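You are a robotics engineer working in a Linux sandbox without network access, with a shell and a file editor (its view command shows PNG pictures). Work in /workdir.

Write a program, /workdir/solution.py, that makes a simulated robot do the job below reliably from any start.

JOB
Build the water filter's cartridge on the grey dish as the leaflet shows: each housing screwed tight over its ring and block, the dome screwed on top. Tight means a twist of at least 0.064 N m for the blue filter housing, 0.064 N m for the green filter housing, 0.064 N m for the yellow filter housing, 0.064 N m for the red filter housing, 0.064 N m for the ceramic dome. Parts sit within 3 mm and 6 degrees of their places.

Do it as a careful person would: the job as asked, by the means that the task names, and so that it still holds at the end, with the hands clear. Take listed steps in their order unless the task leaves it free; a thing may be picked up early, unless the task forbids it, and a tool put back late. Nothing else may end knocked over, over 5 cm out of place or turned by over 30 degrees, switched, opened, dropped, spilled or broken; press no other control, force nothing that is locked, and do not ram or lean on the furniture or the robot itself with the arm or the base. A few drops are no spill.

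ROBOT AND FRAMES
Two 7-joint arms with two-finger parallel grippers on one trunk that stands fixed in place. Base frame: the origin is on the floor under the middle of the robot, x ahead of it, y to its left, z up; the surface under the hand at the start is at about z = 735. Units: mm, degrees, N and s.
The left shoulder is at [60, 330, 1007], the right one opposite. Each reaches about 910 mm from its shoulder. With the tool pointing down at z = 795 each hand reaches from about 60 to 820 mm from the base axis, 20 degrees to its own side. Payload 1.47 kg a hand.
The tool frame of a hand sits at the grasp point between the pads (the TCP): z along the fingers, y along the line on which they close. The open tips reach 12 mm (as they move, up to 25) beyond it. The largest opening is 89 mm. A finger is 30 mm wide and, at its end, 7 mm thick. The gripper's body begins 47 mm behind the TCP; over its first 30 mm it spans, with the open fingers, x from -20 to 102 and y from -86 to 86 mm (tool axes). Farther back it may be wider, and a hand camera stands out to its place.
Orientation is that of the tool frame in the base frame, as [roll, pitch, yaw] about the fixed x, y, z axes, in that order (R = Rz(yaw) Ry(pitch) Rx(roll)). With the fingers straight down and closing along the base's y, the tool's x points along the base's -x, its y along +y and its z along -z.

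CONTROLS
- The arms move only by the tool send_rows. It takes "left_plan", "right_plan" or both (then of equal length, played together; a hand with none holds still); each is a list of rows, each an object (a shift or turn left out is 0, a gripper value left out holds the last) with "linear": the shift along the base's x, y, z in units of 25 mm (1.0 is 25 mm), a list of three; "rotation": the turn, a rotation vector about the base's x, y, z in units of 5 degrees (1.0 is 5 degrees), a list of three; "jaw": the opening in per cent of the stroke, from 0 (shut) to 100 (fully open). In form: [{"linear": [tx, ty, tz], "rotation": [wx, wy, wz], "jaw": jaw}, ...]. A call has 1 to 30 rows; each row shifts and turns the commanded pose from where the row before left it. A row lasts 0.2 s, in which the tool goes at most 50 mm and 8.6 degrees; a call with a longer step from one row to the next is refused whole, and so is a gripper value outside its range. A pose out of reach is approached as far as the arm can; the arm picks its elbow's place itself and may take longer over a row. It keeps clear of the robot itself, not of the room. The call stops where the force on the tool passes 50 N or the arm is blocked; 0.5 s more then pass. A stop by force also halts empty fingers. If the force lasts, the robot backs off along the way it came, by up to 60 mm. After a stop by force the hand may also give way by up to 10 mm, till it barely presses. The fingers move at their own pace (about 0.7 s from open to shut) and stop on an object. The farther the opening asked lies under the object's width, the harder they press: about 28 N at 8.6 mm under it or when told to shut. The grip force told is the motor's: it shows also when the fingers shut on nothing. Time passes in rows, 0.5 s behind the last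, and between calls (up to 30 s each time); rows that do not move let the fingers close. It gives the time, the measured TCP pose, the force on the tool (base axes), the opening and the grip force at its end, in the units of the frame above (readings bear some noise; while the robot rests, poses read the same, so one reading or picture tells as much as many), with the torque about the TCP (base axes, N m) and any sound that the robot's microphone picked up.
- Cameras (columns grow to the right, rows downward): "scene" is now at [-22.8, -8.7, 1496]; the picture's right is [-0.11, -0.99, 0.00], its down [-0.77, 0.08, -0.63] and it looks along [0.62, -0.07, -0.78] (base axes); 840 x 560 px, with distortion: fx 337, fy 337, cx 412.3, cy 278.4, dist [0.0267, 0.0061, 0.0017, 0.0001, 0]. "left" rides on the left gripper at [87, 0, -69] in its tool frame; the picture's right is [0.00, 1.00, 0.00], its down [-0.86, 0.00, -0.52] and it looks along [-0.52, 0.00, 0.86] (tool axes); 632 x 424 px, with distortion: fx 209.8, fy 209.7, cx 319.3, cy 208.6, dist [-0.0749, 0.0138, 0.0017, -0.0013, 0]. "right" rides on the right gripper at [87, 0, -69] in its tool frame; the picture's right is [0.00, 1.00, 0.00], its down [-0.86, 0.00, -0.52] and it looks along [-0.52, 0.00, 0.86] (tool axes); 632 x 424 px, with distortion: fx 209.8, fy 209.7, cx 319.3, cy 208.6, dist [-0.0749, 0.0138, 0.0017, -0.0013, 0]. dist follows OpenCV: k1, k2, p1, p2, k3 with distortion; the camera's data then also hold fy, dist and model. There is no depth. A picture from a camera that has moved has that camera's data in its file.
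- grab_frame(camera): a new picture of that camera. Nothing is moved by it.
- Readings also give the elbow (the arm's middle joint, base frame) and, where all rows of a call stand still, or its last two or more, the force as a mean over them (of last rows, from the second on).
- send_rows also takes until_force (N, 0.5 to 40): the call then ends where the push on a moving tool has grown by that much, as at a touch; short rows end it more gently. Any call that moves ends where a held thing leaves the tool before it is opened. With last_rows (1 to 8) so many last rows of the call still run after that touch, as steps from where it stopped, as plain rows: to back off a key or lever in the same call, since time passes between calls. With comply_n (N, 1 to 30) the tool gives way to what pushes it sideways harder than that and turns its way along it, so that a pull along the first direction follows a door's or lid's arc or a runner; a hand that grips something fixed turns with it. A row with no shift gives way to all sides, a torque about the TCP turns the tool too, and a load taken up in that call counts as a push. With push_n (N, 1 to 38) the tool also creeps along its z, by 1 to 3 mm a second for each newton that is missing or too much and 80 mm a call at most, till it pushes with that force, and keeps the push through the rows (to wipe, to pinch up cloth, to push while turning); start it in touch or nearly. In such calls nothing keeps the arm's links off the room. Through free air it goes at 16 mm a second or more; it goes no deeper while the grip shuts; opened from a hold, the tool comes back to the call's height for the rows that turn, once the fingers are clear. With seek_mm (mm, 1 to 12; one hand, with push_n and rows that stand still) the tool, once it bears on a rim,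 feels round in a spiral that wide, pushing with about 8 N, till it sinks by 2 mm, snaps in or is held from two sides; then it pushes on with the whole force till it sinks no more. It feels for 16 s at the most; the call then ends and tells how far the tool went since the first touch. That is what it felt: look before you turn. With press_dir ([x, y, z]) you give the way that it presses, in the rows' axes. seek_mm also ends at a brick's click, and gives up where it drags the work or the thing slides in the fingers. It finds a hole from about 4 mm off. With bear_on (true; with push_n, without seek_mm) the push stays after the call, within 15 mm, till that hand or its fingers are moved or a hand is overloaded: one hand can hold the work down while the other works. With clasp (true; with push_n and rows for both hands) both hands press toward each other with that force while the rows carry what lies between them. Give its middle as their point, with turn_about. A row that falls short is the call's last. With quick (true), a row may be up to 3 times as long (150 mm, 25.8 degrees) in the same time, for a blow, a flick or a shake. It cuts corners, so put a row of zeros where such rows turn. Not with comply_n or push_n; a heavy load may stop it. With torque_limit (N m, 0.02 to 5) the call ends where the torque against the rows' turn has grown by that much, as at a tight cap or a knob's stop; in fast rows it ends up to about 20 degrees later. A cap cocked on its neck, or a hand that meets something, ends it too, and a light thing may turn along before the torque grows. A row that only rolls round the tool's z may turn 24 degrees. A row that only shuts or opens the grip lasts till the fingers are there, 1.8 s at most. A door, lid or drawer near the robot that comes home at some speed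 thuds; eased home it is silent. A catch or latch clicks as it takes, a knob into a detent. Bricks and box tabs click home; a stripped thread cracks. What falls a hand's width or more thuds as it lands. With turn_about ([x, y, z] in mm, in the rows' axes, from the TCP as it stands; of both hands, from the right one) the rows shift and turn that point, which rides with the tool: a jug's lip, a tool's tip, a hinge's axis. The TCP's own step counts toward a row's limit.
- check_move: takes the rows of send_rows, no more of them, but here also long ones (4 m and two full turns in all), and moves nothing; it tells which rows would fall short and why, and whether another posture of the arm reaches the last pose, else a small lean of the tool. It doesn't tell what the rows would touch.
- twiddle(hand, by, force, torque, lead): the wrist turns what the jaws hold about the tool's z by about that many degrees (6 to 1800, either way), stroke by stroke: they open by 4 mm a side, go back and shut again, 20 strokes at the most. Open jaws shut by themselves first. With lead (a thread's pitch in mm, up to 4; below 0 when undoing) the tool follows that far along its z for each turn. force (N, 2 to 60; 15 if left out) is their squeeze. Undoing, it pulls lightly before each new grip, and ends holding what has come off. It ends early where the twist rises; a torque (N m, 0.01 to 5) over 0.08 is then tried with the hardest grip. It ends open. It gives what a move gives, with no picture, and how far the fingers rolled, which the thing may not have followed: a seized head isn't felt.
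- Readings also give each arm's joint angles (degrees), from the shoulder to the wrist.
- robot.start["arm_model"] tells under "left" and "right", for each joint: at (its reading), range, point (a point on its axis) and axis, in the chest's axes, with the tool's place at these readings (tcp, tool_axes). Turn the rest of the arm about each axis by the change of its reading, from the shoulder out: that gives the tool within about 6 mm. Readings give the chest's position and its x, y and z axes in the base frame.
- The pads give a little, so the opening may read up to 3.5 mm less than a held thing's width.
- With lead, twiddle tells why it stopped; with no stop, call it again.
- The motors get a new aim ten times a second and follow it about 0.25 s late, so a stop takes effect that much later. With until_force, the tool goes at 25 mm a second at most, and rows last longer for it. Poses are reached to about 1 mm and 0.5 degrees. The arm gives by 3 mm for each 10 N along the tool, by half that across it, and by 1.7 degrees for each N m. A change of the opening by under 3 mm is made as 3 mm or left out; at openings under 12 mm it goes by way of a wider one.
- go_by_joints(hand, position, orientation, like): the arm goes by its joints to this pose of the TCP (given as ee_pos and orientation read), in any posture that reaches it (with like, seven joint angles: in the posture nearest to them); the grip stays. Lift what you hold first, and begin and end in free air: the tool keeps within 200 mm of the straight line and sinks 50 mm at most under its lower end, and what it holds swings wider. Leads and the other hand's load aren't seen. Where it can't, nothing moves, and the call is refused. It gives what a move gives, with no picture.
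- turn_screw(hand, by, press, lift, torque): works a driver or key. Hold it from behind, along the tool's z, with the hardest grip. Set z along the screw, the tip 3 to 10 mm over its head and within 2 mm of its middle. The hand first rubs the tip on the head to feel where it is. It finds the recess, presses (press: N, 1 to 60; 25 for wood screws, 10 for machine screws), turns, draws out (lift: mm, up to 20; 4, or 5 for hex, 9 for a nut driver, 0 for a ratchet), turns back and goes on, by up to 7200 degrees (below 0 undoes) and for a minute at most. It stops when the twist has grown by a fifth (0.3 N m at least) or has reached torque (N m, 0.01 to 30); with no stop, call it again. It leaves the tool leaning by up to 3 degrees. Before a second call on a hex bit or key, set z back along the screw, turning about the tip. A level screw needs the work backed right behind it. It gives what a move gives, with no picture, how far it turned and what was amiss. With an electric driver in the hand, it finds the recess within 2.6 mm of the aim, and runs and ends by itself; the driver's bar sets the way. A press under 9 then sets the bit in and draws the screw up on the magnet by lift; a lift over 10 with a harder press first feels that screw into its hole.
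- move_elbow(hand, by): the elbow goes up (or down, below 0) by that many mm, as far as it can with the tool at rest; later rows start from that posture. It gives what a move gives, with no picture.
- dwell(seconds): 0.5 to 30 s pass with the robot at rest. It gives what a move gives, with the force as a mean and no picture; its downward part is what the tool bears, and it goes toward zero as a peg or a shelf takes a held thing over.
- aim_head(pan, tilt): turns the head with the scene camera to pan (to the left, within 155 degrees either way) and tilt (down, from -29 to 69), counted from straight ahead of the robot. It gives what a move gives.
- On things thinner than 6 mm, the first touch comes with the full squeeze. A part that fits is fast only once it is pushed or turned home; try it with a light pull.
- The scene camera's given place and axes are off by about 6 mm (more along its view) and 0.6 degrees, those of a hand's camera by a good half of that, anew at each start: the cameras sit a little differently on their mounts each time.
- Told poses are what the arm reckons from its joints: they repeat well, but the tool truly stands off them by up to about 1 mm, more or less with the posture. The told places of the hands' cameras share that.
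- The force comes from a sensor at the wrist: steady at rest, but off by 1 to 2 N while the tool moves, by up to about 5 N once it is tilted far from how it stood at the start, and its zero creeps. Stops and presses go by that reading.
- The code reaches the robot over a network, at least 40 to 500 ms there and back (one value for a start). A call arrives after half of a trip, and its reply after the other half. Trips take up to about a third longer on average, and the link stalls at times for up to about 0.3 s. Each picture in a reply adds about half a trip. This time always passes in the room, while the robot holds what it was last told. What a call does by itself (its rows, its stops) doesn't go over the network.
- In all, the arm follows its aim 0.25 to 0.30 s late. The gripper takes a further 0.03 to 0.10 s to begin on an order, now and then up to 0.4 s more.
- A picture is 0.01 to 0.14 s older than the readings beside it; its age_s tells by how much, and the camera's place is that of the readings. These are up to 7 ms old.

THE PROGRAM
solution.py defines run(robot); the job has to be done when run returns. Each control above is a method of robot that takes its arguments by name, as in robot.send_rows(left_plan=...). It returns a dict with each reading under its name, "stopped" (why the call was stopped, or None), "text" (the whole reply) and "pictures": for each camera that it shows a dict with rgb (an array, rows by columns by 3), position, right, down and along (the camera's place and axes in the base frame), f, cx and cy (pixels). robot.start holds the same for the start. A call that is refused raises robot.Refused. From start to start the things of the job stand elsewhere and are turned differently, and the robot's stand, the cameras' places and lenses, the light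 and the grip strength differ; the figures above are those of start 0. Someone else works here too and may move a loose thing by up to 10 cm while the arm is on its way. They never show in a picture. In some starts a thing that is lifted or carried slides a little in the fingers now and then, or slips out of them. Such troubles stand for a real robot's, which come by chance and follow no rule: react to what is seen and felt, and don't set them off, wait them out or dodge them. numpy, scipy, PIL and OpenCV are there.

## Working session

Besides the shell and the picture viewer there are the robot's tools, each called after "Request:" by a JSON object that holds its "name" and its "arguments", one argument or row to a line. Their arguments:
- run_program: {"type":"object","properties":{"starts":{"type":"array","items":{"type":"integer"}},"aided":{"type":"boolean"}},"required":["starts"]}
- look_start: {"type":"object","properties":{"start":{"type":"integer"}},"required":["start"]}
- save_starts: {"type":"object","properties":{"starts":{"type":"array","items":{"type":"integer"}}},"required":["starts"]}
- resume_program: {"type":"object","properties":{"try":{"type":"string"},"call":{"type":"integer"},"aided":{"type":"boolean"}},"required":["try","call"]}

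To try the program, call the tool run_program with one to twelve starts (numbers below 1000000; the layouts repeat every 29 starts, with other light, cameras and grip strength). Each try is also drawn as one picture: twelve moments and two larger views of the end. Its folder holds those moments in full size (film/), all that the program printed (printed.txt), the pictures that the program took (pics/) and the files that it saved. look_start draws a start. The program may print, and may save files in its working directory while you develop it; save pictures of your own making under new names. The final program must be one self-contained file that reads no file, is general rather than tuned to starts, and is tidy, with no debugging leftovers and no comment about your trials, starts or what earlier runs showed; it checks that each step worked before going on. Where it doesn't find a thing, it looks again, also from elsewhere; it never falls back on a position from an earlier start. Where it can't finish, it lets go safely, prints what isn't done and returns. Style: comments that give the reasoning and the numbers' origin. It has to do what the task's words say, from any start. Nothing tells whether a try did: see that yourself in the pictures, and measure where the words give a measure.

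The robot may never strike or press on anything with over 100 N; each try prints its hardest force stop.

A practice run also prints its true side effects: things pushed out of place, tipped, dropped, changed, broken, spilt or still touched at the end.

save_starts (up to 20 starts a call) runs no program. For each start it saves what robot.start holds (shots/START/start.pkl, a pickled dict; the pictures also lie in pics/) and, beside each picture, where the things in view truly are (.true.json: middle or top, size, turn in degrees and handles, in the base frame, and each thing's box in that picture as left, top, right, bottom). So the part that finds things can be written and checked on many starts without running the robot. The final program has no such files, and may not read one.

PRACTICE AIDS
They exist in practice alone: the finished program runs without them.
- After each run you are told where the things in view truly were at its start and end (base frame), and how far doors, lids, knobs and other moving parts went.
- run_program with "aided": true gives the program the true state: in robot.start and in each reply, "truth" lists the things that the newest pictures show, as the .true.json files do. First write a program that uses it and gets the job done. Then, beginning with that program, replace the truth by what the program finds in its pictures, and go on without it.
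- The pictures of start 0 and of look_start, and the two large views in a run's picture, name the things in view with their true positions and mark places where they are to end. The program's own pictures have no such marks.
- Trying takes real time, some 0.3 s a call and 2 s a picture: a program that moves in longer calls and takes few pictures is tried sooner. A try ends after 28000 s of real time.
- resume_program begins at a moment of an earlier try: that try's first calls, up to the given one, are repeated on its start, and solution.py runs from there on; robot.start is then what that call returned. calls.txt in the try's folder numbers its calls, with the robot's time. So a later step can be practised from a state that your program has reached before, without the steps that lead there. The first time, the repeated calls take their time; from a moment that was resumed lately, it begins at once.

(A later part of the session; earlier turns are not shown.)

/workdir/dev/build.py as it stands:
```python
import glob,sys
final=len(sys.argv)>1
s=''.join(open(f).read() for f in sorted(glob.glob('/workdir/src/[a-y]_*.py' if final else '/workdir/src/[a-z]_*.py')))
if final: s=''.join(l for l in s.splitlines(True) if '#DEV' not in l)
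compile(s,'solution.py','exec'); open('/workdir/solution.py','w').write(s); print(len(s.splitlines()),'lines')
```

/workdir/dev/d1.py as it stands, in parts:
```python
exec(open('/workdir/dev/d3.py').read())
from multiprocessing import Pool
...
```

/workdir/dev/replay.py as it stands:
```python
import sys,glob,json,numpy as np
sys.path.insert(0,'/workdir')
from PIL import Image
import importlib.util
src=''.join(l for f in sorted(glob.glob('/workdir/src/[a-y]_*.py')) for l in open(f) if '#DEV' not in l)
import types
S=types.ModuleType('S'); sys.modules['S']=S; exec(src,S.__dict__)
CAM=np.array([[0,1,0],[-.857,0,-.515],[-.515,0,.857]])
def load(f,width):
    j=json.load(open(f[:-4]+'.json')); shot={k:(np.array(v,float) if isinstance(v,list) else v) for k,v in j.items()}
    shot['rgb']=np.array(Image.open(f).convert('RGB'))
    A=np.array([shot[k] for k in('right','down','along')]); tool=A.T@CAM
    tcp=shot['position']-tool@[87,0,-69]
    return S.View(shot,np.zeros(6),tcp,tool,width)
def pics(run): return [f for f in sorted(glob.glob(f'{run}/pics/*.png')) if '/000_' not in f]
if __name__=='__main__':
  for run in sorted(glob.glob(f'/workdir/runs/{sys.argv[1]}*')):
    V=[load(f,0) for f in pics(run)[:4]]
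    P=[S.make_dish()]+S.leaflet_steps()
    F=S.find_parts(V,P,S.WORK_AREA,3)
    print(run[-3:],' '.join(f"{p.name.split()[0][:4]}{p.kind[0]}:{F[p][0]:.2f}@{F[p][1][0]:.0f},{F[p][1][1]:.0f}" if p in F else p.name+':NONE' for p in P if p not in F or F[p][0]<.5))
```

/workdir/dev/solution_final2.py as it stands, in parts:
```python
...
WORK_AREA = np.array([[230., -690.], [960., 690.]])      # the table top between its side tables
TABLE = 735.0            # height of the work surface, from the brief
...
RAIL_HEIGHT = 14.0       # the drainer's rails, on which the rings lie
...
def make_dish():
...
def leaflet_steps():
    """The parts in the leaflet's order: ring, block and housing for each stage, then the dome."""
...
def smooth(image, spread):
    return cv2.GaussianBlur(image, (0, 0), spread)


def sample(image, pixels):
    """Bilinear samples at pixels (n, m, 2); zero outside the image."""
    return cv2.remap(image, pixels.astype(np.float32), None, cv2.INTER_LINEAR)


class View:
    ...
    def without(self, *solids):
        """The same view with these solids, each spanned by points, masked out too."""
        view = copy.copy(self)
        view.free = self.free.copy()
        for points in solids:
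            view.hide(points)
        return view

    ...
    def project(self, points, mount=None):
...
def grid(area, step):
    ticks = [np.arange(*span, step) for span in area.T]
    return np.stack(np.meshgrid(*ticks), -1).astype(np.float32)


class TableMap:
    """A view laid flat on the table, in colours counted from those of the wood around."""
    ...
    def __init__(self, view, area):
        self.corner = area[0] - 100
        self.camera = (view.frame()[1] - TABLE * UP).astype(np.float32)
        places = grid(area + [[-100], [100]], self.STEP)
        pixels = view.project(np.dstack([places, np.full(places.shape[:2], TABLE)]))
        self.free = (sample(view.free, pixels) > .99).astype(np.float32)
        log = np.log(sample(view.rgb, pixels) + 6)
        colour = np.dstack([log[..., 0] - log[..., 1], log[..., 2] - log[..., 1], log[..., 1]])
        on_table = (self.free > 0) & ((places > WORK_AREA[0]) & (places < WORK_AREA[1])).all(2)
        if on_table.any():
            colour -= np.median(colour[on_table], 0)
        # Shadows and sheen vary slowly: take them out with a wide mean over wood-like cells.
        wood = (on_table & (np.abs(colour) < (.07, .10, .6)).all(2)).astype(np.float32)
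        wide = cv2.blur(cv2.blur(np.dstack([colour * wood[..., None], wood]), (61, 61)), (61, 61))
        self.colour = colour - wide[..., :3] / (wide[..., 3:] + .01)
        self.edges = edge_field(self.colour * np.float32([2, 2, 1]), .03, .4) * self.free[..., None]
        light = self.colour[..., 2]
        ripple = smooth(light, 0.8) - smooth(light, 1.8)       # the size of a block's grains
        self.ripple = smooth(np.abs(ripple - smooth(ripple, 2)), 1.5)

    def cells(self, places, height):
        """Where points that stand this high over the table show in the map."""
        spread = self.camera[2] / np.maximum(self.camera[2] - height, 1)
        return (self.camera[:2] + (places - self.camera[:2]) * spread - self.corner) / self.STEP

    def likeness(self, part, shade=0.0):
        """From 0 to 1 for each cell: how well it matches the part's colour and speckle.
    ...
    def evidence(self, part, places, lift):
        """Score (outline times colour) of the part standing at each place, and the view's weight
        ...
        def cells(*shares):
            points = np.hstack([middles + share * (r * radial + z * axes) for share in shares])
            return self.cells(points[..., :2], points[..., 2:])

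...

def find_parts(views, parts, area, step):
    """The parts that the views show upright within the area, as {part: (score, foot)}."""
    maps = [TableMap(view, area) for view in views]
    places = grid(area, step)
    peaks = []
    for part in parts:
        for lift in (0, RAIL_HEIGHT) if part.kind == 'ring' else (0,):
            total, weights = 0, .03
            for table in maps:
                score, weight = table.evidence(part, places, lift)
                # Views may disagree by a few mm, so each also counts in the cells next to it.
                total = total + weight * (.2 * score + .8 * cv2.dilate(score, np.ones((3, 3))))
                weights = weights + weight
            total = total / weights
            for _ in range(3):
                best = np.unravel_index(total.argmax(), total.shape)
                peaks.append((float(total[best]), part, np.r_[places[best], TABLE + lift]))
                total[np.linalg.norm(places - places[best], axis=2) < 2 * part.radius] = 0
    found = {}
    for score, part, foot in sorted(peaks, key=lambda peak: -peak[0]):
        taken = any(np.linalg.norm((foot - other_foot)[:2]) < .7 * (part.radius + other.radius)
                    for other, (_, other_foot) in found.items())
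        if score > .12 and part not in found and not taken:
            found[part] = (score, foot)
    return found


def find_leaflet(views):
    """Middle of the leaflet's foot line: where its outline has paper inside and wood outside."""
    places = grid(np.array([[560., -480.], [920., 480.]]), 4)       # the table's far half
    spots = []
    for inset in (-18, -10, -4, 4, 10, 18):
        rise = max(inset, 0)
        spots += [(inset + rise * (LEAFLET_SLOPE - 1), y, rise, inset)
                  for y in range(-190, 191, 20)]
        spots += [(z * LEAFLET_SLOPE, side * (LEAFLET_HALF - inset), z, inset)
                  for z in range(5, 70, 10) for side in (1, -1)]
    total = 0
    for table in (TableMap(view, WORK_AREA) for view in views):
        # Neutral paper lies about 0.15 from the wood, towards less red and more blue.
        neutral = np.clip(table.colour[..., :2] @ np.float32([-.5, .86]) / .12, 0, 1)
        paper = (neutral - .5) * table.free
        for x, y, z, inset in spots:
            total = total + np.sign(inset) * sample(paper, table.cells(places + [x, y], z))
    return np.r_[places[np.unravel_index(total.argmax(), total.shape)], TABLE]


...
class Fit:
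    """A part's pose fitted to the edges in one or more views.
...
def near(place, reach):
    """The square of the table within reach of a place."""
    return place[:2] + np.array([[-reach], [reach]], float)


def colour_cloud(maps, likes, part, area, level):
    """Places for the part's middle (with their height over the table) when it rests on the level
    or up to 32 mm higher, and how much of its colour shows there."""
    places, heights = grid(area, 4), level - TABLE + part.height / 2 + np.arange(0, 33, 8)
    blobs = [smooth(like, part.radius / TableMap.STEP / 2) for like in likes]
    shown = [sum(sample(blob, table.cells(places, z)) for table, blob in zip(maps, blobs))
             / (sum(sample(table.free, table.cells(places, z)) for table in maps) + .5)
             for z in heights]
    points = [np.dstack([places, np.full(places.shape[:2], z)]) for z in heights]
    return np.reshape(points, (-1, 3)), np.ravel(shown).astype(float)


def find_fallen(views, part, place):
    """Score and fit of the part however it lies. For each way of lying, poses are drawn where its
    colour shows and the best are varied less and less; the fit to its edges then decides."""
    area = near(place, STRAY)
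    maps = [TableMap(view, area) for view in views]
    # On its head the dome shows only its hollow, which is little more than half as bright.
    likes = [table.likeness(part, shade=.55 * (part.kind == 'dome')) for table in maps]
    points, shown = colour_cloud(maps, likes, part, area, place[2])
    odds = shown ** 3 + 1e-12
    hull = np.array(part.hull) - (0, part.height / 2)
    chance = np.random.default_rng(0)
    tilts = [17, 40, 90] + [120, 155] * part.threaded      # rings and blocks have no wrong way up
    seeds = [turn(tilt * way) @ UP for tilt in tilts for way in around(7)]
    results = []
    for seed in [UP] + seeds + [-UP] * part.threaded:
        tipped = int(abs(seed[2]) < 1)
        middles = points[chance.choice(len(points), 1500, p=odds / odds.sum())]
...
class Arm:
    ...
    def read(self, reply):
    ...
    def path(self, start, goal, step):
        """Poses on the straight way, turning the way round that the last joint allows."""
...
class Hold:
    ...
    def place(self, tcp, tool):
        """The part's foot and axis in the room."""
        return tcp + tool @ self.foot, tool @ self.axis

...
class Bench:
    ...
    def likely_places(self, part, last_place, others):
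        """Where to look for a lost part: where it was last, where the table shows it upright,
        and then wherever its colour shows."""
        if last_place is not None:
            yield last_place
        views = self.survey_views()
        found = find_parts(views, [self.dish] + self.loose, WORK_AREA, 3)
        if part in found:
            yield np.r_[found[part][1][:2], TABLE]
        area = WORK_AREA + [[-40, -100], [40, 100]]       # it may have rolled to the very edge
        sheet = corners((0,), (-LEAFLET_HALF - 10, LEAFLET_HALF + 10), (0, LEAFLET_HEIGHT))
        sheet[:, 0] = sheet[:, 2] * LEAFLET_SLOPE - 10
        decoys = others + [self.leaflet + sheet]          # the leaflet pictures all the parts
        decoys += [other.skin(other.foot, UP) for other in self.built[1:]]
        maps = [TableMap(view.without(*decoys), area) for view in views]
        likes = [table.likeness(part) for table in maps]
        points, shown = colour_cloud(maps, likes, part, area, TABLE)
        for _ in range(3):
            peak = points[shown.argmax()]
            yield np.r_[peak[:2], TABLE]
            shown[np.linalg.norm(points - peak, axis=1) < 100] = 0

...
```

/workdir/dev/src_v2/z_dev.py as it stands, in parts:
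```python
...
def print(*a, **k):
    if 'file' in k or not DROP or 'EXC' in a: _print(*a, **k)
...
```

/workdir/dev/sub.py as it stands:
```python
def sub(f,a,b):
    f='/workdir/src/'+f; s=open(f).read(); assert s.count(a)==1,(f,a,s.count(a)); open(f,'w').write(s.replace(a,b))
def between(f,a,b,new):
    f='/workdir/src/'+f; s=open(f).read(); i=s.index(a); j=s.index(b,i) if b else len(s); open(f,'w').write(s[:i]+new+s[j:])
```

Request:
{"name": "run_program", "arguments": {
  "starts": [597,598,599,600,601,602,603,604,605,606,607,608],
  "aided": false
}}

```text
start 597: the program ran to its end; ended at 1455 s after 649 calls; force stops 0; side effects: none; picture: runs/042_start597/film.png
truly, at the start (base frame, mm): filter dish middle [422.0, 61.0, 749.0], turned 71.0 degrees; blue sealing ring middle [699.0, -146.0, 751.0], turned -89.0 degrees; mineral stone block middle [599.0, -199.0, 747.0], turned 11.0 degrees; green sealing ring middle [697.0, 29.0, 751.0], turned -89.0 degrees; coral sand block middle [553.0, -314.0, 747.0], turned 19.0 degrees; yellow sealing ring middle [701.0, -231.0, 751.0], turned -89.0 degrees; carbon block middle [454.0, -238.0, 747.0], turned 151.0 degrees; red sealing ring middle [698.0, -56.0, 751.0], turned -89.0 degrees; resin block middle [533.0, -148.0, 747.0], turned -172.0 degrees; blue filter housing middle [601.0, 259.0, 754.0], turned 169.0 degrees; green filter housing middle [588.0, 119.0, 754.0], turned 103.0 degrees; yellow filter housing middle [478.0, 361.0, 754.0], turned 173.0 degrees; red filter housing middle [703.0, 235.0, 754.0], turned -145.0 degrees; ceramic dome middle [567.0, -80.0, 756.0], turned -117.0 degrees; wooden drainer middle [699.0, -101.0, 742.0], turned -89.0 degrees
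truly, at the end (base frame, mm): filter dish middle [421.0, 60.0, 749.0], turned 71.0 degrees; blue sealing ring middle [421.0, 60.0, 753.0], turned -87.0 degrees; mineral stone block middle [421.0, 60.0, 763.0], turned 48.0 degrees; green sealing ring middle [421.0, 60.0, 785.0], turned -67.0 degrees; coral sand block middle [421.0, 61.0, 795.0], turned 65.0 degrees; yellow sealing ring middle [422.0, 60.0, 816.0], turned -90.0 degrees; carbon block middle [421.0, 60.0, 826.0], turned 175.0 degrees; red sealing ring middle [422.0, 60.0, 847.0], turned -89.0 degrees; resin block middle [422.0, 60.0, 857.0], turned -145.0 degrees; blue filter housing middle [421.0, 60.0, 775.0], turned 142.0 degrees; green filter housing middle [421.0, 60.0, 806.0], turned 86.0 degrees; yellow filter housing middle [421.0, 60.0, 838.0], turned 136.0 degrees; red filter housing middle [421.0, 60.0, 869.0], turned -172.0 degrees; ceramic dome middle [421.0, 60.0, 897.0], turned -100.0 degrees
The cartridge is built.

start 598: the program ran to its end; ended at 1287 s after 659 calls; force stops 0; side effects: none; picture: runs/042_start598/film.png
truly, at the start (base frame, mm): filter dish middle [548.0, -131.0, 749.0], turned -72.0 degrees; blue sealing ring middle [718.0, -406.0, 751.0], turned -89.0 degrees; mineral stone block middle [488.0, -278.0, 747.0], turned 169.0 degrees; green sealing ring middle [716.0, -231.0, 751.0], turned -89.0 degrees; coral sand block middle [604.0, -321.0, 747.0], turned -29.0 degrees; yellow sealing ring middle [719.0, -491.0, 751.0], turned -89.0 degrees; carbon block middle [709.0, -126.0, 747.0], turned 34.0 degrees; red sealing ring middle [717.0, -316.0, 751.0], turned -89.0 degrees; resin block middle [477.0, -356.0, 747.0], turned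 53.0 degrees; blue filter housing middle [363.0, -4.0, 754.0], turned 167.0 degrees; green filter housing middle [522.0, 80.0, 754.0], turned 121.0 degrees; yellow filter housing middle [708.0, -42.0, 754.0], turned 7.0 degrees; red filter housing middle [605.0, 150.0, 754.0], turned 147.0 degrees; ceramic dome middle [612.0, -465.0, 756.0], turned -83.0 degrees; wooden drainer middle [717.0, -361.0, 742.0], turned -89.0 degrees; leaflet middle [880.0, -122.0, 868.0], turned -91.0 degrees
truly, at the end (base frame, mm): filter dish middle [548.0, -131.0, 749.0], turned -72.0 degrees; blue sealing ring middle [548.0, -131.0, 753.0], turned -112.0 degrees; mineral stone block middle [547.0, -131.0, 763.0], turned -179.0 degrees; green sealing ring middle [548.0, -131.0, 785.0], turned -121.0 degrees; coral sand block middle [547.0, -131.0, 795.0], turned -11.0 degrees; yellow sealing ring middle [548.0, -131.0, 816.0], turned -16.0 degrees; carbon block middle [548.0, -130.0, 826.0], turned 35.0 degrees; red sealing ring middle [548.0, -130.0, 847.0], turned -15.0 degrees; resin block middle [548.0, -131.0, 857.0], turned 76.0 degrees; blue filter housing middle [548.0, -131.0, 775.0], turned 173.0 degrees; green filter housing middle [548.0, -131.0, 806.0], turned 108.0 degrees; yellow filter housing middle [548.0, -131.0, 838.0], turned -12.0 degrees; red filter housing middle [548.0, -131.0, 869.0], turned 124.0 degrees; ceramic dome middle [548.0, -131.0, 897.0], turned -51.0 degrees
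The cartridge is built.

start 599: the program ran to its end; ended at 1099 s after 664 calls; force stops 0; side effects: none; picture: runs/042_start599/film.png
truly, at the start (base frame, mm): filter dish middle [503.0, -50.0, 749.0], turned -170.0 degrees; blue sealing ring middle [779.0, -255.0, 751.0], turned -90.0 degrees; mineral stone block middle [696.0, -123.0, 747.0], turned -51.0 degrees; green sealing ring middle [779.0, -80.0, 751.0], turned -90.0 degrees; coral sand block middle [721.0, 29.0, 747.0], turned -103.0 degrees; yellow sealing ring middle [779.0, -340.0, 751.0], turned -90.0 degrees; carbon block middle [629.0, -224.0, 747.0], turned -164.0 degrees; red sealing ring middle [779.0, -165.0, 751.0], turned -90.0 degrees; resin block middle [627.0, -167.0, 747.0], turned 29.0 degrees; blue filter housing middle [575.0, 135.0, 754.0], turned -7.0 degrees; green filter housing middle [505.0, 370.0, 754.0], turned 178.0 degrees; yellow filter housing middle [746.0, 180.0, 754.0], turned -171.0 degrees; red filter housing middle [697.0, 105.0, 754.0], turned -6.0 degrees; ceramic dome middle [697.0, -376.0, 756.0], turned 151.0 degrees
truly, at the end (base frame, mm): filter dish middle [501.0, -50.0, 749.0], turned -170.0 degrees; blue sealing ring middle [501.0, -50.0, 753.0], turned -99.0 degrees; mineral stone block middle [501.0, -49.0, 763.0], turned -39.0 degrees; green sealing ring middle [501.0, -50.0, 785.0], turned -110.0 degrees; coral sand block middle [501.0, -50.0, 795.0], turned -124.0 degrees; yellow sealing ring middle [501.0, -50.0, 816.0], turned -115.0 degrees; carbon block middle [502.0, -50.0, 826.0], turned -141.0 degrees; red sealing ring middle [501.0, -50.0, 847.0], turned -102.0 degrees; resin block middle [502.0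, -49.0, 857.0], turned 42.0 degrees; blue filter housing middle [501.0, -50.0, 775.0], turned -28.0 degrees; green filter housing middle [501.0, -50.0, 806.0], turned 128.0 degrees; yellow filter housing middle [501.0, -50.0, 838.0], turned 158.0 degrees; red filter housing middle [501.0, -50.0, 869.0], turned -26.0 degrees; ceramic dome middle [501.0, -50.0, 897.0], turned -177.0 degrees
The cartridge is built.

start 600: the program ran to its end; ended at 1268 s after 656 calls; force stops 0; side effects: none; picture: runs/042_start600/film.png
truly, at the start (base frame, mm): filter dish middle [584.0, 80.0, 749.0], turned -90.0 degrees; blue sealing ring middle [732.0, -167.0, 751.0], turned -92.0 degrees; mineral stone block middle [446.0, 95.0, 747.0], turned -90.0 degrees; green sealing ring middle [737.0, 8.0, 751.0], turned -92.0 degrees; coral sand block middle [643.0, -162.0, 747.0], turned 6.0 degrees; yellow sealing ring middle [730.0, -252.0, 751.0], turned -92.0 degrees; carbon block middle [453.0, -64.0, 747.0], turned 99.0 degrees; red sealing ring middle [735.0, -77.0, 751.0], turned -92.0 degrees; resin block middle [552.0, -108.0, 747.0], turned -126.0 degrees; blue filter housing middle [728.0, 135.0, 754.0], turned -61.0 degrees; green filter housing middle [425.0, 177.0, 754.0], turned 32.0 degrees; yellow filter housing middle [523.0, 265.0, 754.0], turned 29.0 degrees; red filter housing middle [632.0, 226.0, 754.0], turned -170.0 degrees; ceramic dome middle [697.0, 273.0, 756.0], turned -84.0 degrees; jug collar middle [414.0, -945.0, 744.0], turned -98.0 degrees
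truly, at the end (base frame, mm): filter dish middle [584.0, 80.0, 749.0], turned -90.0 degrees; blue sealing ring middle [583.0, 80.0, 753.0], turned -75.0 degrees; mineral stone block middle [584.0, 81.0, 763.0], turned -85.0 degrees; green sealing ring middle [584.0, 81.0, 785.0], turned -76.0 degrees; coral sand block middle [585.0, 81.0, 795.0], turned 23.0 degrees; yellow sealing ring middle [584.0, 80.0, 816.0], turned -86.0 degrees; carbon block middle [584.0, 81.0, 826.0], turned 107.0 degrees; red sealing ring middle [583.0, 81.0, 847.0], turned -83.0 degrees; resin block middle [584.0, 81.0, 857.0], turned -108.0 degrees; blue filter housing middle [584.0, 80.0, 775.0], turned -67.0 degrees; green filter housing middle [584.0, 80.0, 806.0], turned 24.0 degrees; yellow filter housing middle [584.0, 80.0, 838.0], turned 13.0 degrees; red filter housing middle [584.0, 80.0, 869.0], turned 174.0 degrees; ceramic dome middle [584.0, 80.0, 897.0], turned -109.0 degrees
The cartridge is built.

start 601: the program ran to its end; ended at 1388 s after 658 calls; force stops 0; side effects: none; picture: runs/042_start601/film.png
truly, at the start (base frame, mm): filter dish middle [595.0, 56.0, 749.0], turned -96.0 degrees; blue sealing ring middle [729.0, -155.0, 751.0], turned -90.0 degrees; mineral stone block middle [427.0, -75.0, 747.0], turned 56.0 degrees; green sealing ring middle [729.0, 20.0, 751.0], turned -90.0 degrees; coral sand block middle [476.0, 7.0, 747.0], turned 77.0 degrees; yellow sealing ring middle [729.0, -240.0, 751.0], turned -90.0 degrees; carbon block middle [865.0, -249.0, 747.0], turned -2.0 degrees; red sealing ring middle [729.0, -65.0, 751.0], turned -90.0 degrees; resin block middle [684.0, -322.0, 747.0], turned 56.0 degrees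; blue filter housing middle [644.0, 382.0, 754.0], turned -166.0 degrees; green filter housing middle [557.0, 226.0, 754.0], turned -105.0 degrees; yellow filter housing middle [658.0, 242.0, 754.0], turned 142.0 degrees; red filter housing middle [422.0, 344.0, 754.0], turned 35.0 degrees; ceramic dome middle [411.0, 94.0, 756.0], turned -119.0 degrees; wooden drainer middle [729.0, -110.0, 742.0], turned -90.0 degrees
truly, at the end (base frame, mm): filter dish middle [595.0, 56.0, 749.0], turned -97.0 degrees; blue sealing ring middle [595.0, 56.0, 753.0], turned -77.0 degrees; mineral stone block middle [594.0, 55.0, 763.0], turned 61.0 degrees; green sealing ring middle [594.0, 56.0, 785.0], turned -78.0 degrees; yellow sealing ring middle [595.0, 56.0, 816.0], turned -82.0 degrees; red sealing ring middle [594.0, 56.0, 847.0], turned -77.0 degrees; blue filter housing middle [595.0, 56.0, 775.0], turned 156.0 degrees; green filter housing middle [595.0, 56.0, 806.0], turned -122.0 degrees; yellow filter housing middle [595.0, 56.0, 838.0], turned 125.0 degrees; red filter housing middle [595.0, 56.0, 869.0], turned 8.0 degrees; ceramic dome middle [595.0, 56.0, 897.0], turned -133.0 degrees
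The cartridge is built.

start 602: the program ran to its end; ended at 1222 s after 679 calls; force stops 0; side effects: none; picture: runs/042_start602/film.png
truly, at the start (base frame, mm): filter dish middle [601.0, 31.0, 749.0], turned -89.0 degrees; blue sealing ring middle [729.0, -247.0, 751.0], turned -90.0 degrees; mineral stone block middle [393.0, -92.0, 747.0], turned 17.0 degrees; green sealing ring middle [730.0, -72.0, 751.0], turned -90.0 degrees; coral sand block middle [426.0, -243.0, 747.0], turned -130.0 degrees; yellow sealing ring middle [729.0, -332.0, 751.0], turned -90.0 degrees; carbon block middle [578.0, -281.0, 747.0], turned -150.0 degrees; red sealing ring middle [730.0, -157.0, 751.0], turned -90.0 degrees; resin block middle [470.0, -80.0, 747.0], turned -152.0 degrees; blue filter housing middle [542.0, 173.0, 754.0], turned -48.0 degrees; green filter housing middle [711.0, 283.0, 754.0], turned 113.0 degrees; yellow filter housing middle [478.0, 298.0, 754.0], turned -172.0 degrees; red filter housing middle [627.0, 333.0, 754.0], turned 3.0 degrees; ceramic dome middle [533.0, -131.0, 756.0], turned 11.0 degrees; wooden drainer middle [730.0, -202.0, 742.0], turned -90.0 degrees
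truly, at the end (base frame, mm): filter dish middle [599.0, 32.0, 749.0], turned -89.0 degrees; blue sealing ring middle [599.0, 32.0, 753.0], turned -67.0 degrees; mineral stone block middle [599.0, 32.0, 763.0], turned 38.0 degrees; green sealing ring middle [599.0, 31.0, 785.0], turned -83.0 degrees; yellow sealing ring middle [599.0, 31.0, 816.0], turned -80.0 degrees; carbon block middle [599.0, 32.0, 826.0], turned -126.0 degrees; red sealing ring middle [599.0, 32.0, 847.0], turned -90.0 degrees; blue filter housing middle [599.0, 32.0, 775.0], turned -57.0 degrees; green filter housing middle [599.0, 32.0, 806.0], turned 83.0 degrees; yellow filter housing middle [599.0, 32.0, 838.0], turned 160.0 degrees; red filter housing middle [599.0, 32.0, 869.0], turned -26.0 degrees; ceramic dome middle [599.0, 32.0, 897.0], turned 24.0 degrees
The cartridge is built.

start 603: the program ran to its end; ended at 1179 s after 688 calls; force stops 0; side effects: none; picture: runs/042_start603/film.png
truly, at the start (base frame, mm): filter dish middle [494.0, -64.0, 749.0], turned -144.0 degrees; blue sealing ring middle [696.0, -417.0, 751.0], turned -88.0 degrees; mineral stone block middle [523.0, -225.0, 747.0], turned 100.0 degrees; green sealing ring middle [690.0, -242.0, 751.0], turned -88.0 degrees; coral sand block middle [827.0, -471.0, 747.0], turned -11.0 degrees; yellow sealing ring middle [699.0, -502.0, 751.0], turned -88.0 degrees; carbon block middle [642.0, -96.0, 747.0], turned 161.0 degrees; red sealing ring middle [693.0, -327.0, 751.0], turned -88.0 degrees; resin block middle [726.0, -600.0, 747.0], turned -148.0 degrees; blue filter housing middle [402.0, 87.0, 754.0], turned 92.0 degrees; green filter housing middle [547.0, 278.0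, 754.0], turned 24.0 degrees; yellow filter housing middle [488.0, 92.0, 754.0], turned -121.0 degrees; red filter housing middle [744.0, 140.0, 754.0], turned -114.0 degrees; ceramic dome middle [448.0, -424.0, 756.0], turned 40.0 degrees; wooden drainer middle [694.0, -372.0, 742.0], turned -88.0 degrees; leaflet middle [888.0, -170.0, 868.0], turned -90.0 degrees
truly, at the end (base frame, mm): filter dish middle [494.0, -64.0, 749.0], turned -144.0 degrees; blue sealing ring middle [493.0, -64.0, 753.0], turned -7.0 degrees; mineral stone block middle [493.0, -64.0, 763.0], turned 122.0 degrees; green sealing ring middle [493.0, -64.0, 785.0], turned -106.0 degrees; coral sand block middle [494.0, -64.0, 795.0], turned 70.0 degrees; yellow sealing ring middle [493.0, -64.0, 816.0], turned -2.0 degrees; carbon block middle [495.0, -63.0, 826.0], turned 172.0 degrees; red sealing ring middle [494.0, -63.0, 847.0], turned -2.0 degrees; resin block middle [494.0, -63.0, 857.0], turned -96.0 degrees; blue filter housing middle [494.0, -64.0, 775.0], turned 74.0 degrees; green filter housing middle [494.0, -64.0, 806.0], turned -8.0 degrees; yellow filter housing middle [494.0, -64.0, 838.0], turned -133.0 degrees; red filter housing middle [494.0, -64.0, 869.0], turned -147.0 degrees; ceramic dome middle [494.0, -64.0, 897.0], turned 82.0 degrees
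blue sealing ring: the right arm was stopped: the held thing left the tool
The cartridge is built.

start 604: the program ran to its end; ended at 1128 s after 673 calls; force stops 0; side effects: none; picture: runs/042_start604/film.png
truly, at the start (base frame, mm): filter dish middle [516.0, -26.0, 749.0], turned 101.0 degrees; blue sealing ring middle [708.0, -344.0, 751.0], turned -88.0 degrees; mineral stone block middle [587.0, -388.0, 747.0], turned -116.0 degrees; green sealing ring middle [702.0, -169.0, 751.0], turned -88.0 degrees; coral sand block middle [612.0, -314.0, 747.0], turned 8.0 degrees; yellow sealing ring middle [712.0, -429.0, 751.0], turned -88.0 degrees; carbon block middle [373.0, -216.0, 747.0], turned 138.0 degrees; red sealing ring middle [705.0, -254.0, 751.0], turned -88.0 degrees; resin block middle [504.0, -413.0, 747.0], turned -115.0 degrees; blue filter housing middle [656.0, 199.0, 754.0], turned -43.0 degrees; green filter housing middle [558.0, 133.0, 754.0], turned 148.0 degrees; yellow filter housing middle [660.0, -21.0, 754.0], turned -158.0 degrees; red filter housing middle [746.0, 233.0, 754.0], turned -160.0 degrees; ceramic dome middle [545.0, -187.0, 756.0], turned 73.0 degrees; wooden drainer middle [707.0, -299.0, 742.0], turned -88.0 degrees
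truly, at the end (base frame, mm): filter dish middle [515.0, -26.0, 749.0], turned 101.0 degrees; blue sealing ring middle [516.0, -26.0, 753.0], turned -83.0 degrees; mineral stone block middle [514.0, -26.0, 763.0], turned -72.0 degrees; green sealing ring middle [515.0, -26.0, 785.0], turned -94.0 degrees; coral sand block middle [514.0, -25.0, 795.0], turned 42.0 degrees; yellow sealing ring middle [515.0, -25.0, 816.0], turned -9.0 degrees; carbon block middle [515.0, -25.0, 826.0], turned 160.0 degrees; red sealing ring middle [515.0, -26.0, 847.0], turned -105.0 degrees; resin block middle [516.0, -25.0, 857.0], turned -70.0 degrees; blue filter housing middle [515.0, -26.0, 775.0], turned -72.0 degrees; green filter housing middle [515.0, -26.0, 806.0], turned 131.0 degrees; yellow filter housing middle [515.0, -26.0, 838.0], turned -154.0 degrees; red filter housing middle [515.0, -26.0, 869.0], turned 171.0 degrees; ceramic dome middle [515.0, -26.0, 897.0], turned 87.0 degrees
The cartridge is built.

start 605: the program ran to its end; ended at 1199 s after 671 calls; force stops 0; side effects: none; picture: runs/042_start605/film.png
truly, at the start (base frame, mm): filter dish middle [674.0, 122.0, 749.0], turned 147.0 degrees; blue sealing ring middle [752.0, -260.0, 751.0], turned -90.0 degrees; mineral stone block middle [673.0, -202.0, 747.0], turned -96.0 degrees; green sealing ring middle [752.0, -85.0, 751.0], turned -90.0 degrees; coral sand block middle [494.0, -85.0, 747.0], turned -171.0 degrees; yellow sealing ring middle [752.0, -345.0, 751.0], turned -90.0 degrees; carbon block middle [589.0, -202.0, 747.0], turned 139.0 degrees; red sealing ring middle [752.0, -170.0, 751.0], turned -90.0 degrees; resin block middle [587.0, -82.0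, 747.0], turned -57.0 degrees; blue filter housing middle [744.0, 304.0, 754.0], turned -172.0 degrees; green filter housing middle [483.0, 113.0, 754.0], turned -141.0 degrees; yellow filter housing middle [599.0, 304.0, 754.0], turned 73.0 degrees; red filter housing middle [658.0, -73.0, 754.0], turned 48.0 degrees; ceramic dome middle [600.0, -386.0, 756.0], turned -109.0 degrees
truly, at the end (base frame, mm): filter dish middle [673.0, 122.0, 749.0], turned 146.0 degrees; blue sealing ring middle [673.0, 122.0, 753.0], turned -68.0 degrees; green sealing ring middle [672.0, 122.0, 785.0], turned -66.0 degrees; coral sand block middle [672.0, 122.0, 795.0], turned -150.0 degrees; yellow sealing ring middle [672.0, 122.0, 816.0], turned -63.0 degrees; carbon block middle [672.0, 123.0, 826.0], turned 170.0 degrees; red sealing ring middle [672.0, 122.0, 847.0], turned -60.0 degrees; blue filter housing middle [673.0, 122.0, 775.0], turned 169.0 degrees; green filter housing middle [673.0, 122.0, 806.0], turned -130.0 degrees; yellow filter housing middle [673.0, 122.0, 838.0], turned 54.0 degrees; red filter housing middle [673.0, 122.0, 869.0], turned 59.0 degrees; ceramic dome middle [673.0, 122.0, 897.0], turned -42.0 degrees
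The cartridge is built.

start 606: the program did not end by itself; ended at 125 s after 73 calls; force stops 0; side effects: none; picture: runs/042_start606/film.png
truly, at the start (base frame, mm): filter dish middle [590.0, -49.0, 749.0], turned -81.0 degrees; blue sealing ring middle [729.0, -255.0, 751.0], turned -90.0 degrees; mineral stone block middle [572.0, 123.0, 747.0], turned -167.0 degrees; green sealing ring middle [729.0, -80.0, 751.0], turned -90.0 degrees; coral sand block middle [424.0, -85.0, 747.0], turned -93.0 degrees; yellow sealing ring middle [729.0, -340.0, 751.0], turned -90.0 degrees; carbon block middle [561.0, -276.0, 747.0], turned -26.0 degrees; red sealing ring middle [729.0, -165.0, 751.0], turned -90.0 degrees; resin block middle [628.0, -289.0, 747.0], turned -92.0 degrees; blue filter housing middle [689.0, 192.0, 754.0], turned 16.0 degrees; green filter housing middle [709.0, 334.0, 754.0], turned -92.0 degrees; yellow filter housing middle [589.0, 259.0, 754.0], turned 88.0 degrees; red filter housing middle [403.0, 84.0, 754.0], turned 145.0 degrees; ceramic dome middle [613.0, -420.0, 756.0], turned -149.0 degrees; wooden drainer middle [729.0, -210.0, 742.0], turned -90.0 degrees
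truly, at the end (base frame, mm): filter dish middle [590.0, -49.0, 749.0], turned -81.0 degrees; blue sealing ring middle [729.0, -255.0, 751.0], turned -90.0 degrees; mineral stone block middle [572.0, 123.0, 747.0], turned -167.0 degrees; green sealing ring middle [729.0, -80.0, 751.0], turned -90.0 degrees; coral sand block middle [424.0, -85.0, 747.0], turned -93.0 degrees; yellow sealing ring middle [729.0, -340.0, 751.0], turned -90.0 degrees; carbon block middle [561.0, -276.0, 747.0], turned -26.0 degrees; red sealing ring middle [729.0, -165.0, 751.0], turned -90.0 degrees; resin block middle [628.0, -289.0, 747.0], turned -92.0 degrees; blue filter housing middle [689.0, 192.0, 754.0], turned 16.0 degrees; green filter housing middle [709.0, 334.0, 754.0], turned -92.0 degrees; yellow filter housing middle [589.0, 259.0, 754.0], turned 88.0 degrees; red filter housing middle [403.0, 84.0, 754.0], turned 145.0 degrees; ceramic dome middle [613.0, -420.0, 756.0], turned -149.0 degrees; wooden drainer middle [729.0, -210.0, 742.0], turned -90.0 degrees; leaflet middle [888.0, 1.0, 868.0], turned -88.0 degrees

start 607: the program ran to its end; ended at 1223 s after 652 calls; force stops 0; side effects: none; picture: runs/042_start607/film.png
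truly, at the start (base frame, mm): filter dish middle [448.0, -3.0, 749.0], turned -121.0 degrees; blue sealing ring middle [745.0, -290.0, 751.0], turned -89.0 degrees; mineral stone block middle [625.0, -66.0, 747.0], turned 108.0 degrees; green sealing ring middle [742.0, -115.0, 751.0], turned -89.0 degrees; coral sand block middle [419.0, -359.0, 747.0], turned 6.0 degrees; yellow sealing ring middle [747.0, -375.0, 751.0], turned -89.0 degrees; carbon block middle [623.0, -295.0, 747.0], turned 124.0 degrees; red sealing ring middle [743.0, -200.0, 751.0], turned -89.0 degrees; resin block middle [711.0, -509.0, 747.0], turned 143.0 degrees; blue filter housing middle [792.0, 219.0, 754.0], turned 123.0 degrees; green filter housing middle [656.0, -166.0, 754.0], turned 89.0 degrees; yellow filter housing middle [636.0, 85.0, 754.0], turned -33.0 degrees; red filter housing middle [741.0, -13.0, 754.0], turned -94.0 degrees; ceramic dome middle [408.0, -179.0, 756.0], turned -126.0 degrees
truly, at the end (base frame, mm): filter dish middle [447.0, -4.0, 749.0], turned -121.0 degrees; blue sealing ring middle [447.0, -4.0, 753.0], turned -90.0 degrees; mineral stone block middle [447.0, -4.0, 763.0], turned 118.0 degrees; green sealing ring middle [447.0, -3.0, 785.0], turned -106.0 degrees; coral sand block middle [448.0, -4.0, 795.0], turned 46.0 degrees; yellow sealing ring middle [448.0, -3.0, 816.0], turned -99.0 degrees; carbon block middle [447.0, -3.0, 826.0], turned 164.0 degrees; red sealing ring middle [447.0, -3.0, 847.0], turned -95.0 degrees; resin block middle [447.0, -3.0, 857.0], turned -157.0 degrees; blue filter housing middle [447.0, -4.0, 775.0], turned 81.0 degrees; green filter housing middle [447.0, -4.0, 806.0], turned 109.0 degrees;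 yellow filter housing middle [447.0, -4.0, 838.0], turned -54.0 degrees; red filter housing middle [447.0, -4.0, 869.0], turned -74.0 degrees; ceramic dome middle [447.0, -4.0, 897.0], turned -106.0 degrees
The cartridge is built.

start 608: the program ran to its end; ended at 1058 s after 654 calls; force stops 0; side effects: none; picture: runs/042_start608/film.png
truly, at the start (base frame, mm): filter dish middle [592.0, 122.0, 749.0], turned -80.0 degrees; blue sealing ring middle [729.0, -105.0, 751.0], turned -90.0 degrees; mineral stone block middle [588.0, -127.0, 747.0], turned 156.0 degrees; green sealing ring middle [729.0, 70.0, 751.0], turned -90.0 degrees; coral sand block middle [486.0, -30.0, 747.0], turned -11.0 degrees; yellow sealing ring middle [729.0, -190.0, 751.0], turned -90.0 degrees; carbon block middle [754.0, -316.0, 747.0], turned 129.0 degrees; red sealing ring middle [729.0, -15.0, 751.0], turned -90.0 degrees; resin block middle [435.0, 35.0, 747.0], turned -18.0 degrees; blue filter housing middle [450.0, 328.0, 754.0], turned 164.0 degrees; green filter housing middle [454.0, 154.0, 754.0], turned 80.0 degrees; yellow filter housing middle [654.0, 412.0, 754.0], turned -101.0 degrees; red filter housing middle [584.0, 277.0, 754.0], turned 41.0 degrees; ceramic dome middle [708.0, 300.0, 756.0], turned -36.0 degrees; wooden drainer middle [729.0, -60.0, 742.0], turned -90.0 degrees
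truly, at the end (base frame, mm): filter dish middle [590.0, 122.0, 749.0], turned -80.0 degrees; blue sealing ring middle [590.0, 122.0, 753.0], turned -71.0 degrees; mineral stone block middle [590.0, 123.0, 763.0], turned 173.0 degrees; green sealing ring middle [591.0, 121.0, 785.0], turned -61.0 degrees; yellow sealing ring middle [591.0, 122.0, 816.0], turned -56.0 degrees; red sealing ring middle [590.0, 121.0, 847.0], turned -65.0 degrees; blue filter housing middle [590.0, 122.0, 775.0], turned 143.0 degrees; green filter housing middle [590.0, 122.0, 806.0], turned 79.0 degrees; yellow filter housing middle [590.0, 122.0, 838.0], turned -132.0 degrees; red filter housing middle [590.0, 122.0, 869.0], turned 30.0 degrees; ceramic dome middle [590.0, 122.0, 897.0], turned -66.0 degrees
The cartridge is built.
```

```bash
cd /workdir; ls -la --time-style=full-iso runs/042_start606 runs/042_start606/pics | grep -v json | cut -c24-; echo; cat runs/042_start606/printed.txt; tail -8 runs/042_start606/calls.txt; free -m; nproc; cat /sys/fs/cgroup/memory.max /sys/fs/cgroup/memory.peak /sys/fs/cgroup/memory.events 2>/dev/null; ulimit -a | grep -i "mem\|cpu"
```

```text
ent    4096 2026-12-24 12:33:10.139488832 +0000 .
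ent    4096 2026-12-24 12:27:53.171477247 +0000 ..
ent    1500 1970-01-01 00:00:00.000000000 +0000 calls.txt
ent    4096 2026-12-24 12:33:09.955488825 +0000 film
ent 1317460 1970-01-01 00:00:00.000000000 +0000 film.png
ent    4096 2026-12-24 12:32:55.963488313 +0000 pics
ent       0 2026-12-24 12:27:53.599477262 +0000 printed.txt
ent   74303 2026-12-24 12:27:53.185125972 +0000 solution.py



t   4096 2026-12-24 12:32:55.963488313 +0000 .
t   4096 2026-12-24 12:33:10.139488832 +0000 ..
t 295129 1970-01-01 00:00:00.000000000 +0000 000_left.png
t 407451 1970-01-01 00:00:00.000000000 +0000 000_right.png
t 730295 1970-01-01 00:00:00.000000000 +0000 000_scene.png
t 298754 1970-01-01 00:00:00.000000000 +0000 009_left.png
t 302772 1970-01-01 00:00:00.000000000 +0000 013_left.png
t 296128 1970-01-01 00:00:00.000000000 +0000 020_left.png
t 287107 1970-01-01 00:00:00.000000000 +0000 027_left.png
t 409148 1970-01-01 00:00:00.000000000 +0000 034_right.png
t 413790 1970-01-01 00:00:00.000000000 +0000 038_right.png
t 405221 1970-01-01 00:00:00.000000000 +0000 045_right.png
t 402816 1970-01-01 00:00:00.000000000 +0000 052_right.png
t 415487 1970-01-01 00:00:00.000000000 +0000 058_right.png
t 407943 1970-01-01 00:00:00.000000000 +0000 061_right.png
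t 414496 1970-01-01 00:00:00.000000000 +0000 069_right.png
t 412579 1970-01-01 00:00:00.000000000 +0000 072_right.png
t 308777 1970-01-01 00:00:00.000000000 +0000 079_left.png
t 314220 1970-01-01 00:00:00.000000000 +0000 082_left.png
t 303030 1970-01-01 00:00:00.000000000 +0000 086_left.png
t 308050 1970-01-01 00:00:00.000000000 +0000 090_left.png

66 115.1 s grab_frame
67 119.3 s send_rows
68 120.3 s send_rows
69 120.5 s grab_frame
70 122.8 s send_rows
71 123.7 s send_rows
72 124.7 s send_rows
73 124.9 s grab_frame
               total        used        free      shared  buff/cache   available
Mem:            3987         409        3535          13         274        3577
Swap:              0           0           0
2
max locked memory           (kbytes, -l) 8192
max memory size             (kbytes, -m) unlimited
cpu time                   (seconds, -t) unlimited
virtual memory              (kbytes, -v) unlimited
```

```bash
cd /workdir && cat > dev/r606.py <<'E'
import sys,time,resource; sys.path.insert(0,'/workdir/dev')
from replay import *
def rep(t): print(t, f'cpu {time.process_time():.1f} wall {time.time()-t0:.1f} peak MB', resource.getrusage(0).ru_maxrss//1024,flush=True)
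t0=time.time(); rep('start')
F=pics('/workdir/runs/042_start606'); print(len(F))
V=[load(f,0) for f in F[:8]]; rep('views')
P=[S.make_dish()]+S.leaflet_steps()
d=S.find_parts(V,P[:1],S.WORK_AREA,4); rep('dish'); foot=d[P[0]][1]
for k in (8,12):
    C=[load(f,89) for f in F[k:k+4]]
    for c in C: print(S.find_parts([c],P[:1],S.near(foot,130),3).values())
    fit=S.Fit(C,P[0],foot,[20, 20, 0, 0, 0, 4, 4, 8, .3, .3, .3],search=25); print(fit.support,fit.foot); rep('cal')
print(S.find_leaflet(V)); rep('leaflet')
R=S.find_parts(V,P,S.WORK_AREA,3); rep('parts'); print({p.name[:8]:round(s,2) for p,(s,_) in R.items()})
E
python3 dev/r606.py
```

```text
start cpu 1.0 wall 0.0 peak MB 84
16
views cpu 1.1 wall 0.3 peak MB 130
dish cpu 5.3 wall 4.5 peak MB 380
dict_values([(0.7566918730735779, array([585., -50., 735.], dtype=float32))])
dict_values([(0.7281285524368286, array([588., -47., 735.], dtype=float32))])
dict_values([(0.7522411346435547, array([588., -50., 735.], dtype=float32))])
dict_values([(0.747582733631134, array([588., -53., 735.], dtype=float32))])
0.7981470765338722 [589.24822342 -48.97739216 735.        ]
cal cpu 11.2 wall 8.5 peak MB 380
dict_values([(0.8486120104789734, array([588., -47., 735.], dtype=float32))])
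dict_values([(0.784993588924408, array([591., -47., 735.], dtype=float32))])
dict_values([(0.8340997695922852, array([588., -50., 735.], dtype=float32))])
dict_values([(0.8069292306900024, array([588., -50., 735.], dtype=float32))])
0.7882666729058662 [589.60681886 -48.67097788 735.        ]
cal cpu 16.9 wall 11.7 peak MB 380
[788.   4. 735.]
leaflet cpu 20.0 wall 14.8 peak MB 380
parts cpu 101.2 wall 89.8 peak MB 398
{'filter d': 0.8, 'blue sea': 0.8, 'green se': 0.77, 'carbon b': 0.75, 'resin bl': 0.74, 'coral sa': 0.73, 'yellow s': 0.73, 'red seal': 0.7, 'ceramic ': 0.68, 'blue fil': 0.65, 'green fi': 0.6, 'yellow f': 0.59, 'red filt': 0.59, 'mineral ': 0.35}
```

```bash
cd /workdir && python3 - <<'E'
import sys; sys.path.insert(0,'dev')
from sub import *
between('b_view.py','''    maps = [TableMap(view, area) for view in views]
    places = grid(area, step)''','''    found = {}''','''    places = grid(area, step)
    stands = [(part, 0) for part in parts]
    stands += [(part, RAIL_HEIGHT) for part in parts if part.kind == 'ring']
    totals, weights = np.zeros((2, len(stands), *places.shape[:2]), np.float32)
    for table in table_maps(views, area):
        for index, (part, lift) in enumerate(stands):
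            score, weight = table.evidence(part, places, lift)
            # Views may disagree by a few mm, so each also counts in the cells next to it.
            totals[index] += weight * (.2 * score + .8 * cv2.dilate(score, np.ones((3, 3))))
            weights[index] += weight
    peaks = []
    for (part, lift), total in zip(stands, totals / (weights + .03)):
        for _ in range(3):
            best = np.unravel_index(total.argmax(), total.shape)
            peaks.append((float(total[best]), part, np.r_[places[best], TABLE + lift]))
            total[np.linalg.norm(places - places[best], axis=2) < 2 * part.radius] = 0
''')
sub('b_view.py','''def find_parts(views''','''def table_maps(views, area):
    """One by one: a map of the whole table takes some 20 MB."""
    return (TableMap(view, area) for view in views)


def find_parts(views''')
sub('b_view.py','for table in (TableMap(view, WORK_AREA) for view in views):','for table in table_maps(views, WORK_AREA):')
sub('b_view.py','''        pixels = view.project(np.dstack([places, np.full(places.shape[:2], TABLE)]))
''','''        pixels = np.float32([view.project(np.insert(row, 2, TABLE, 1)) for row in places])
''')
between('c_fit.py','def colour_cloud','def find_fallen','''def colour_cloud(maps, part, area, level, shade=0.0):
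    """Places for the part's middle (with their height over the table) when it rests on the level
    or up to 32 mm higher, and how much of its colour shows there."""
    places, heights = grid(area, 4), level - TABLE + part.height / 2 + np.arange(0, 33, 8)
    colour, sight = np.zeros((2, len(heights), *places.shape[:2]))
    for table in maps:
        blob = smooth(table.likeness(part, shade), part.radius / TableMap.STEP / 2)
        colour += [sample(blob, table.cells(places, z)) for z in heights]
        sight += [sample(table.free, table.cells(places, z)) for z in heights]
    points = [np.insert(places, 2, z, 2) for z in heights]
    return np.reshape(points, (-1, 3)).astype(float), np.ravel(colour / (sight + .5))


''')
sub('c_fit.py','''    maps = [TableMap(view, area) for view in views]
''','''    maps = list(table_maps(views, area))
''')
sub('c_fit.py','''    likes = [table.likeness(part, shade=.55 * (part.kind == 'dome')) for table in maps]
    points, shown = colour_cloud(maps, likes, part, area, place[2])
''','''    shade = .55 * (part.kind == 'dome')
    likes = [table.likeness(part, shade) for table in maps]
    points, shown = colour_cloud(maps, part, area, place[2], shade)
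''')
sub('f_bench.py','''        maps = [TableMap(view.without(*decoys), area) for view in views]
        likes = [table.likeness(part) for table in maps]
        points, shown = colour_cloud(maps, likes, part, area, TABLE)
''','''        maps = table_maps((view.without(*decoys) for view in views), area)
        points, shown = colour_cloud(maps, part, area, TABLE)
''')
E
python3 dev/r606.py | grep -v dict_values
cat > dev/eq.py <<'E'
import sys,time,resource,cProfile,pstats; sys.path.insert(0,'/workdir/dev')
import replay; from replay import *
O=types.ModuleType('O'); sys.modules['O']=O; exec(open('/workdir/dev/solution_final2.py').read(),O.__dict__)
run='/workdir/runs/039_start306/pics/'
F=[run+n+'_right.png' for n in('697','700','706','712')]
V=[load(f,89) for f in F]; dome=S.leaflet_steps()[-1]; place=np.array([368.,-245,735])
for M in (S,O):
    s,fit=M.find_fallen(V,dome,place); print(round(s,4),fit.foot,fit.axis,resource.getrusage(0).ru_maxrss//1024)
a=S.near(place,130); m=[O.TableMap(v,a) for v in V]
p0,s0=O.colour_cloud(m,[t.likeness(dome) for t in m],dome,a,735.); p1,s1=S.colour_cloud(S.table_maps(V,a),dome,a,735.)
print(abs(p0-p1).max(),abs(s0-s1).max())
E
python3 dev/eq.py
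```

```text
start cpu 0.6 wall 0.0 peak MB 84
16
views cpu 0.8 wall 0.1 peak MB 131
dish cpu 5.4 wall 4.8 peak MB 248
0.7981470765338722 [589.24822342 -48.97739216 735.        ]
cal cpu 11.8 wall 8.5 peak MB 248
0.7882666729058662 [589.60681886 -48.67097788 735.        ]
cal cpu 17.9 wall 11.9 peak MB 248
[788.   4. 735.]
leaflet cpu 21.0 wall 15.0 peak MB 279
parts cpu 103.7 wall 89.0 peak MB 289
{'filter d': 0.8, 'blue sea': 0.8, 'green se': 0.77, 'carbon b': 0.75, 'resin bl': 0.74, 'coral sa': 0.73, 'yellow s': 0.73, 'red seal': 0.7, 'ceramic ': 0.68, 'blue fil': 0.65, 'green fi': 0.6, 'yellow f': 0.59, 'red filt': 0.59, 'mineral ': 0.35}
0.4443 [ 367.49269348 -244.3275747   736.36694618] [0. 0. 1.] 137
0.4443 [ 367.49269348 -244.3275747   736.36694618] [0. 0. 1.] 137
0.0 4.6359168170972964e-08
```

```bash
cd /workdir && python3 dev/build.py final && cp solution.py dev/solution_final3.py; grep -n "DEV\|dev(\|truth\|open(\|pickle\|SPY" solution.py; awk 'length>100' solution.py | wc -l
```

```text
1488 lines
0
```

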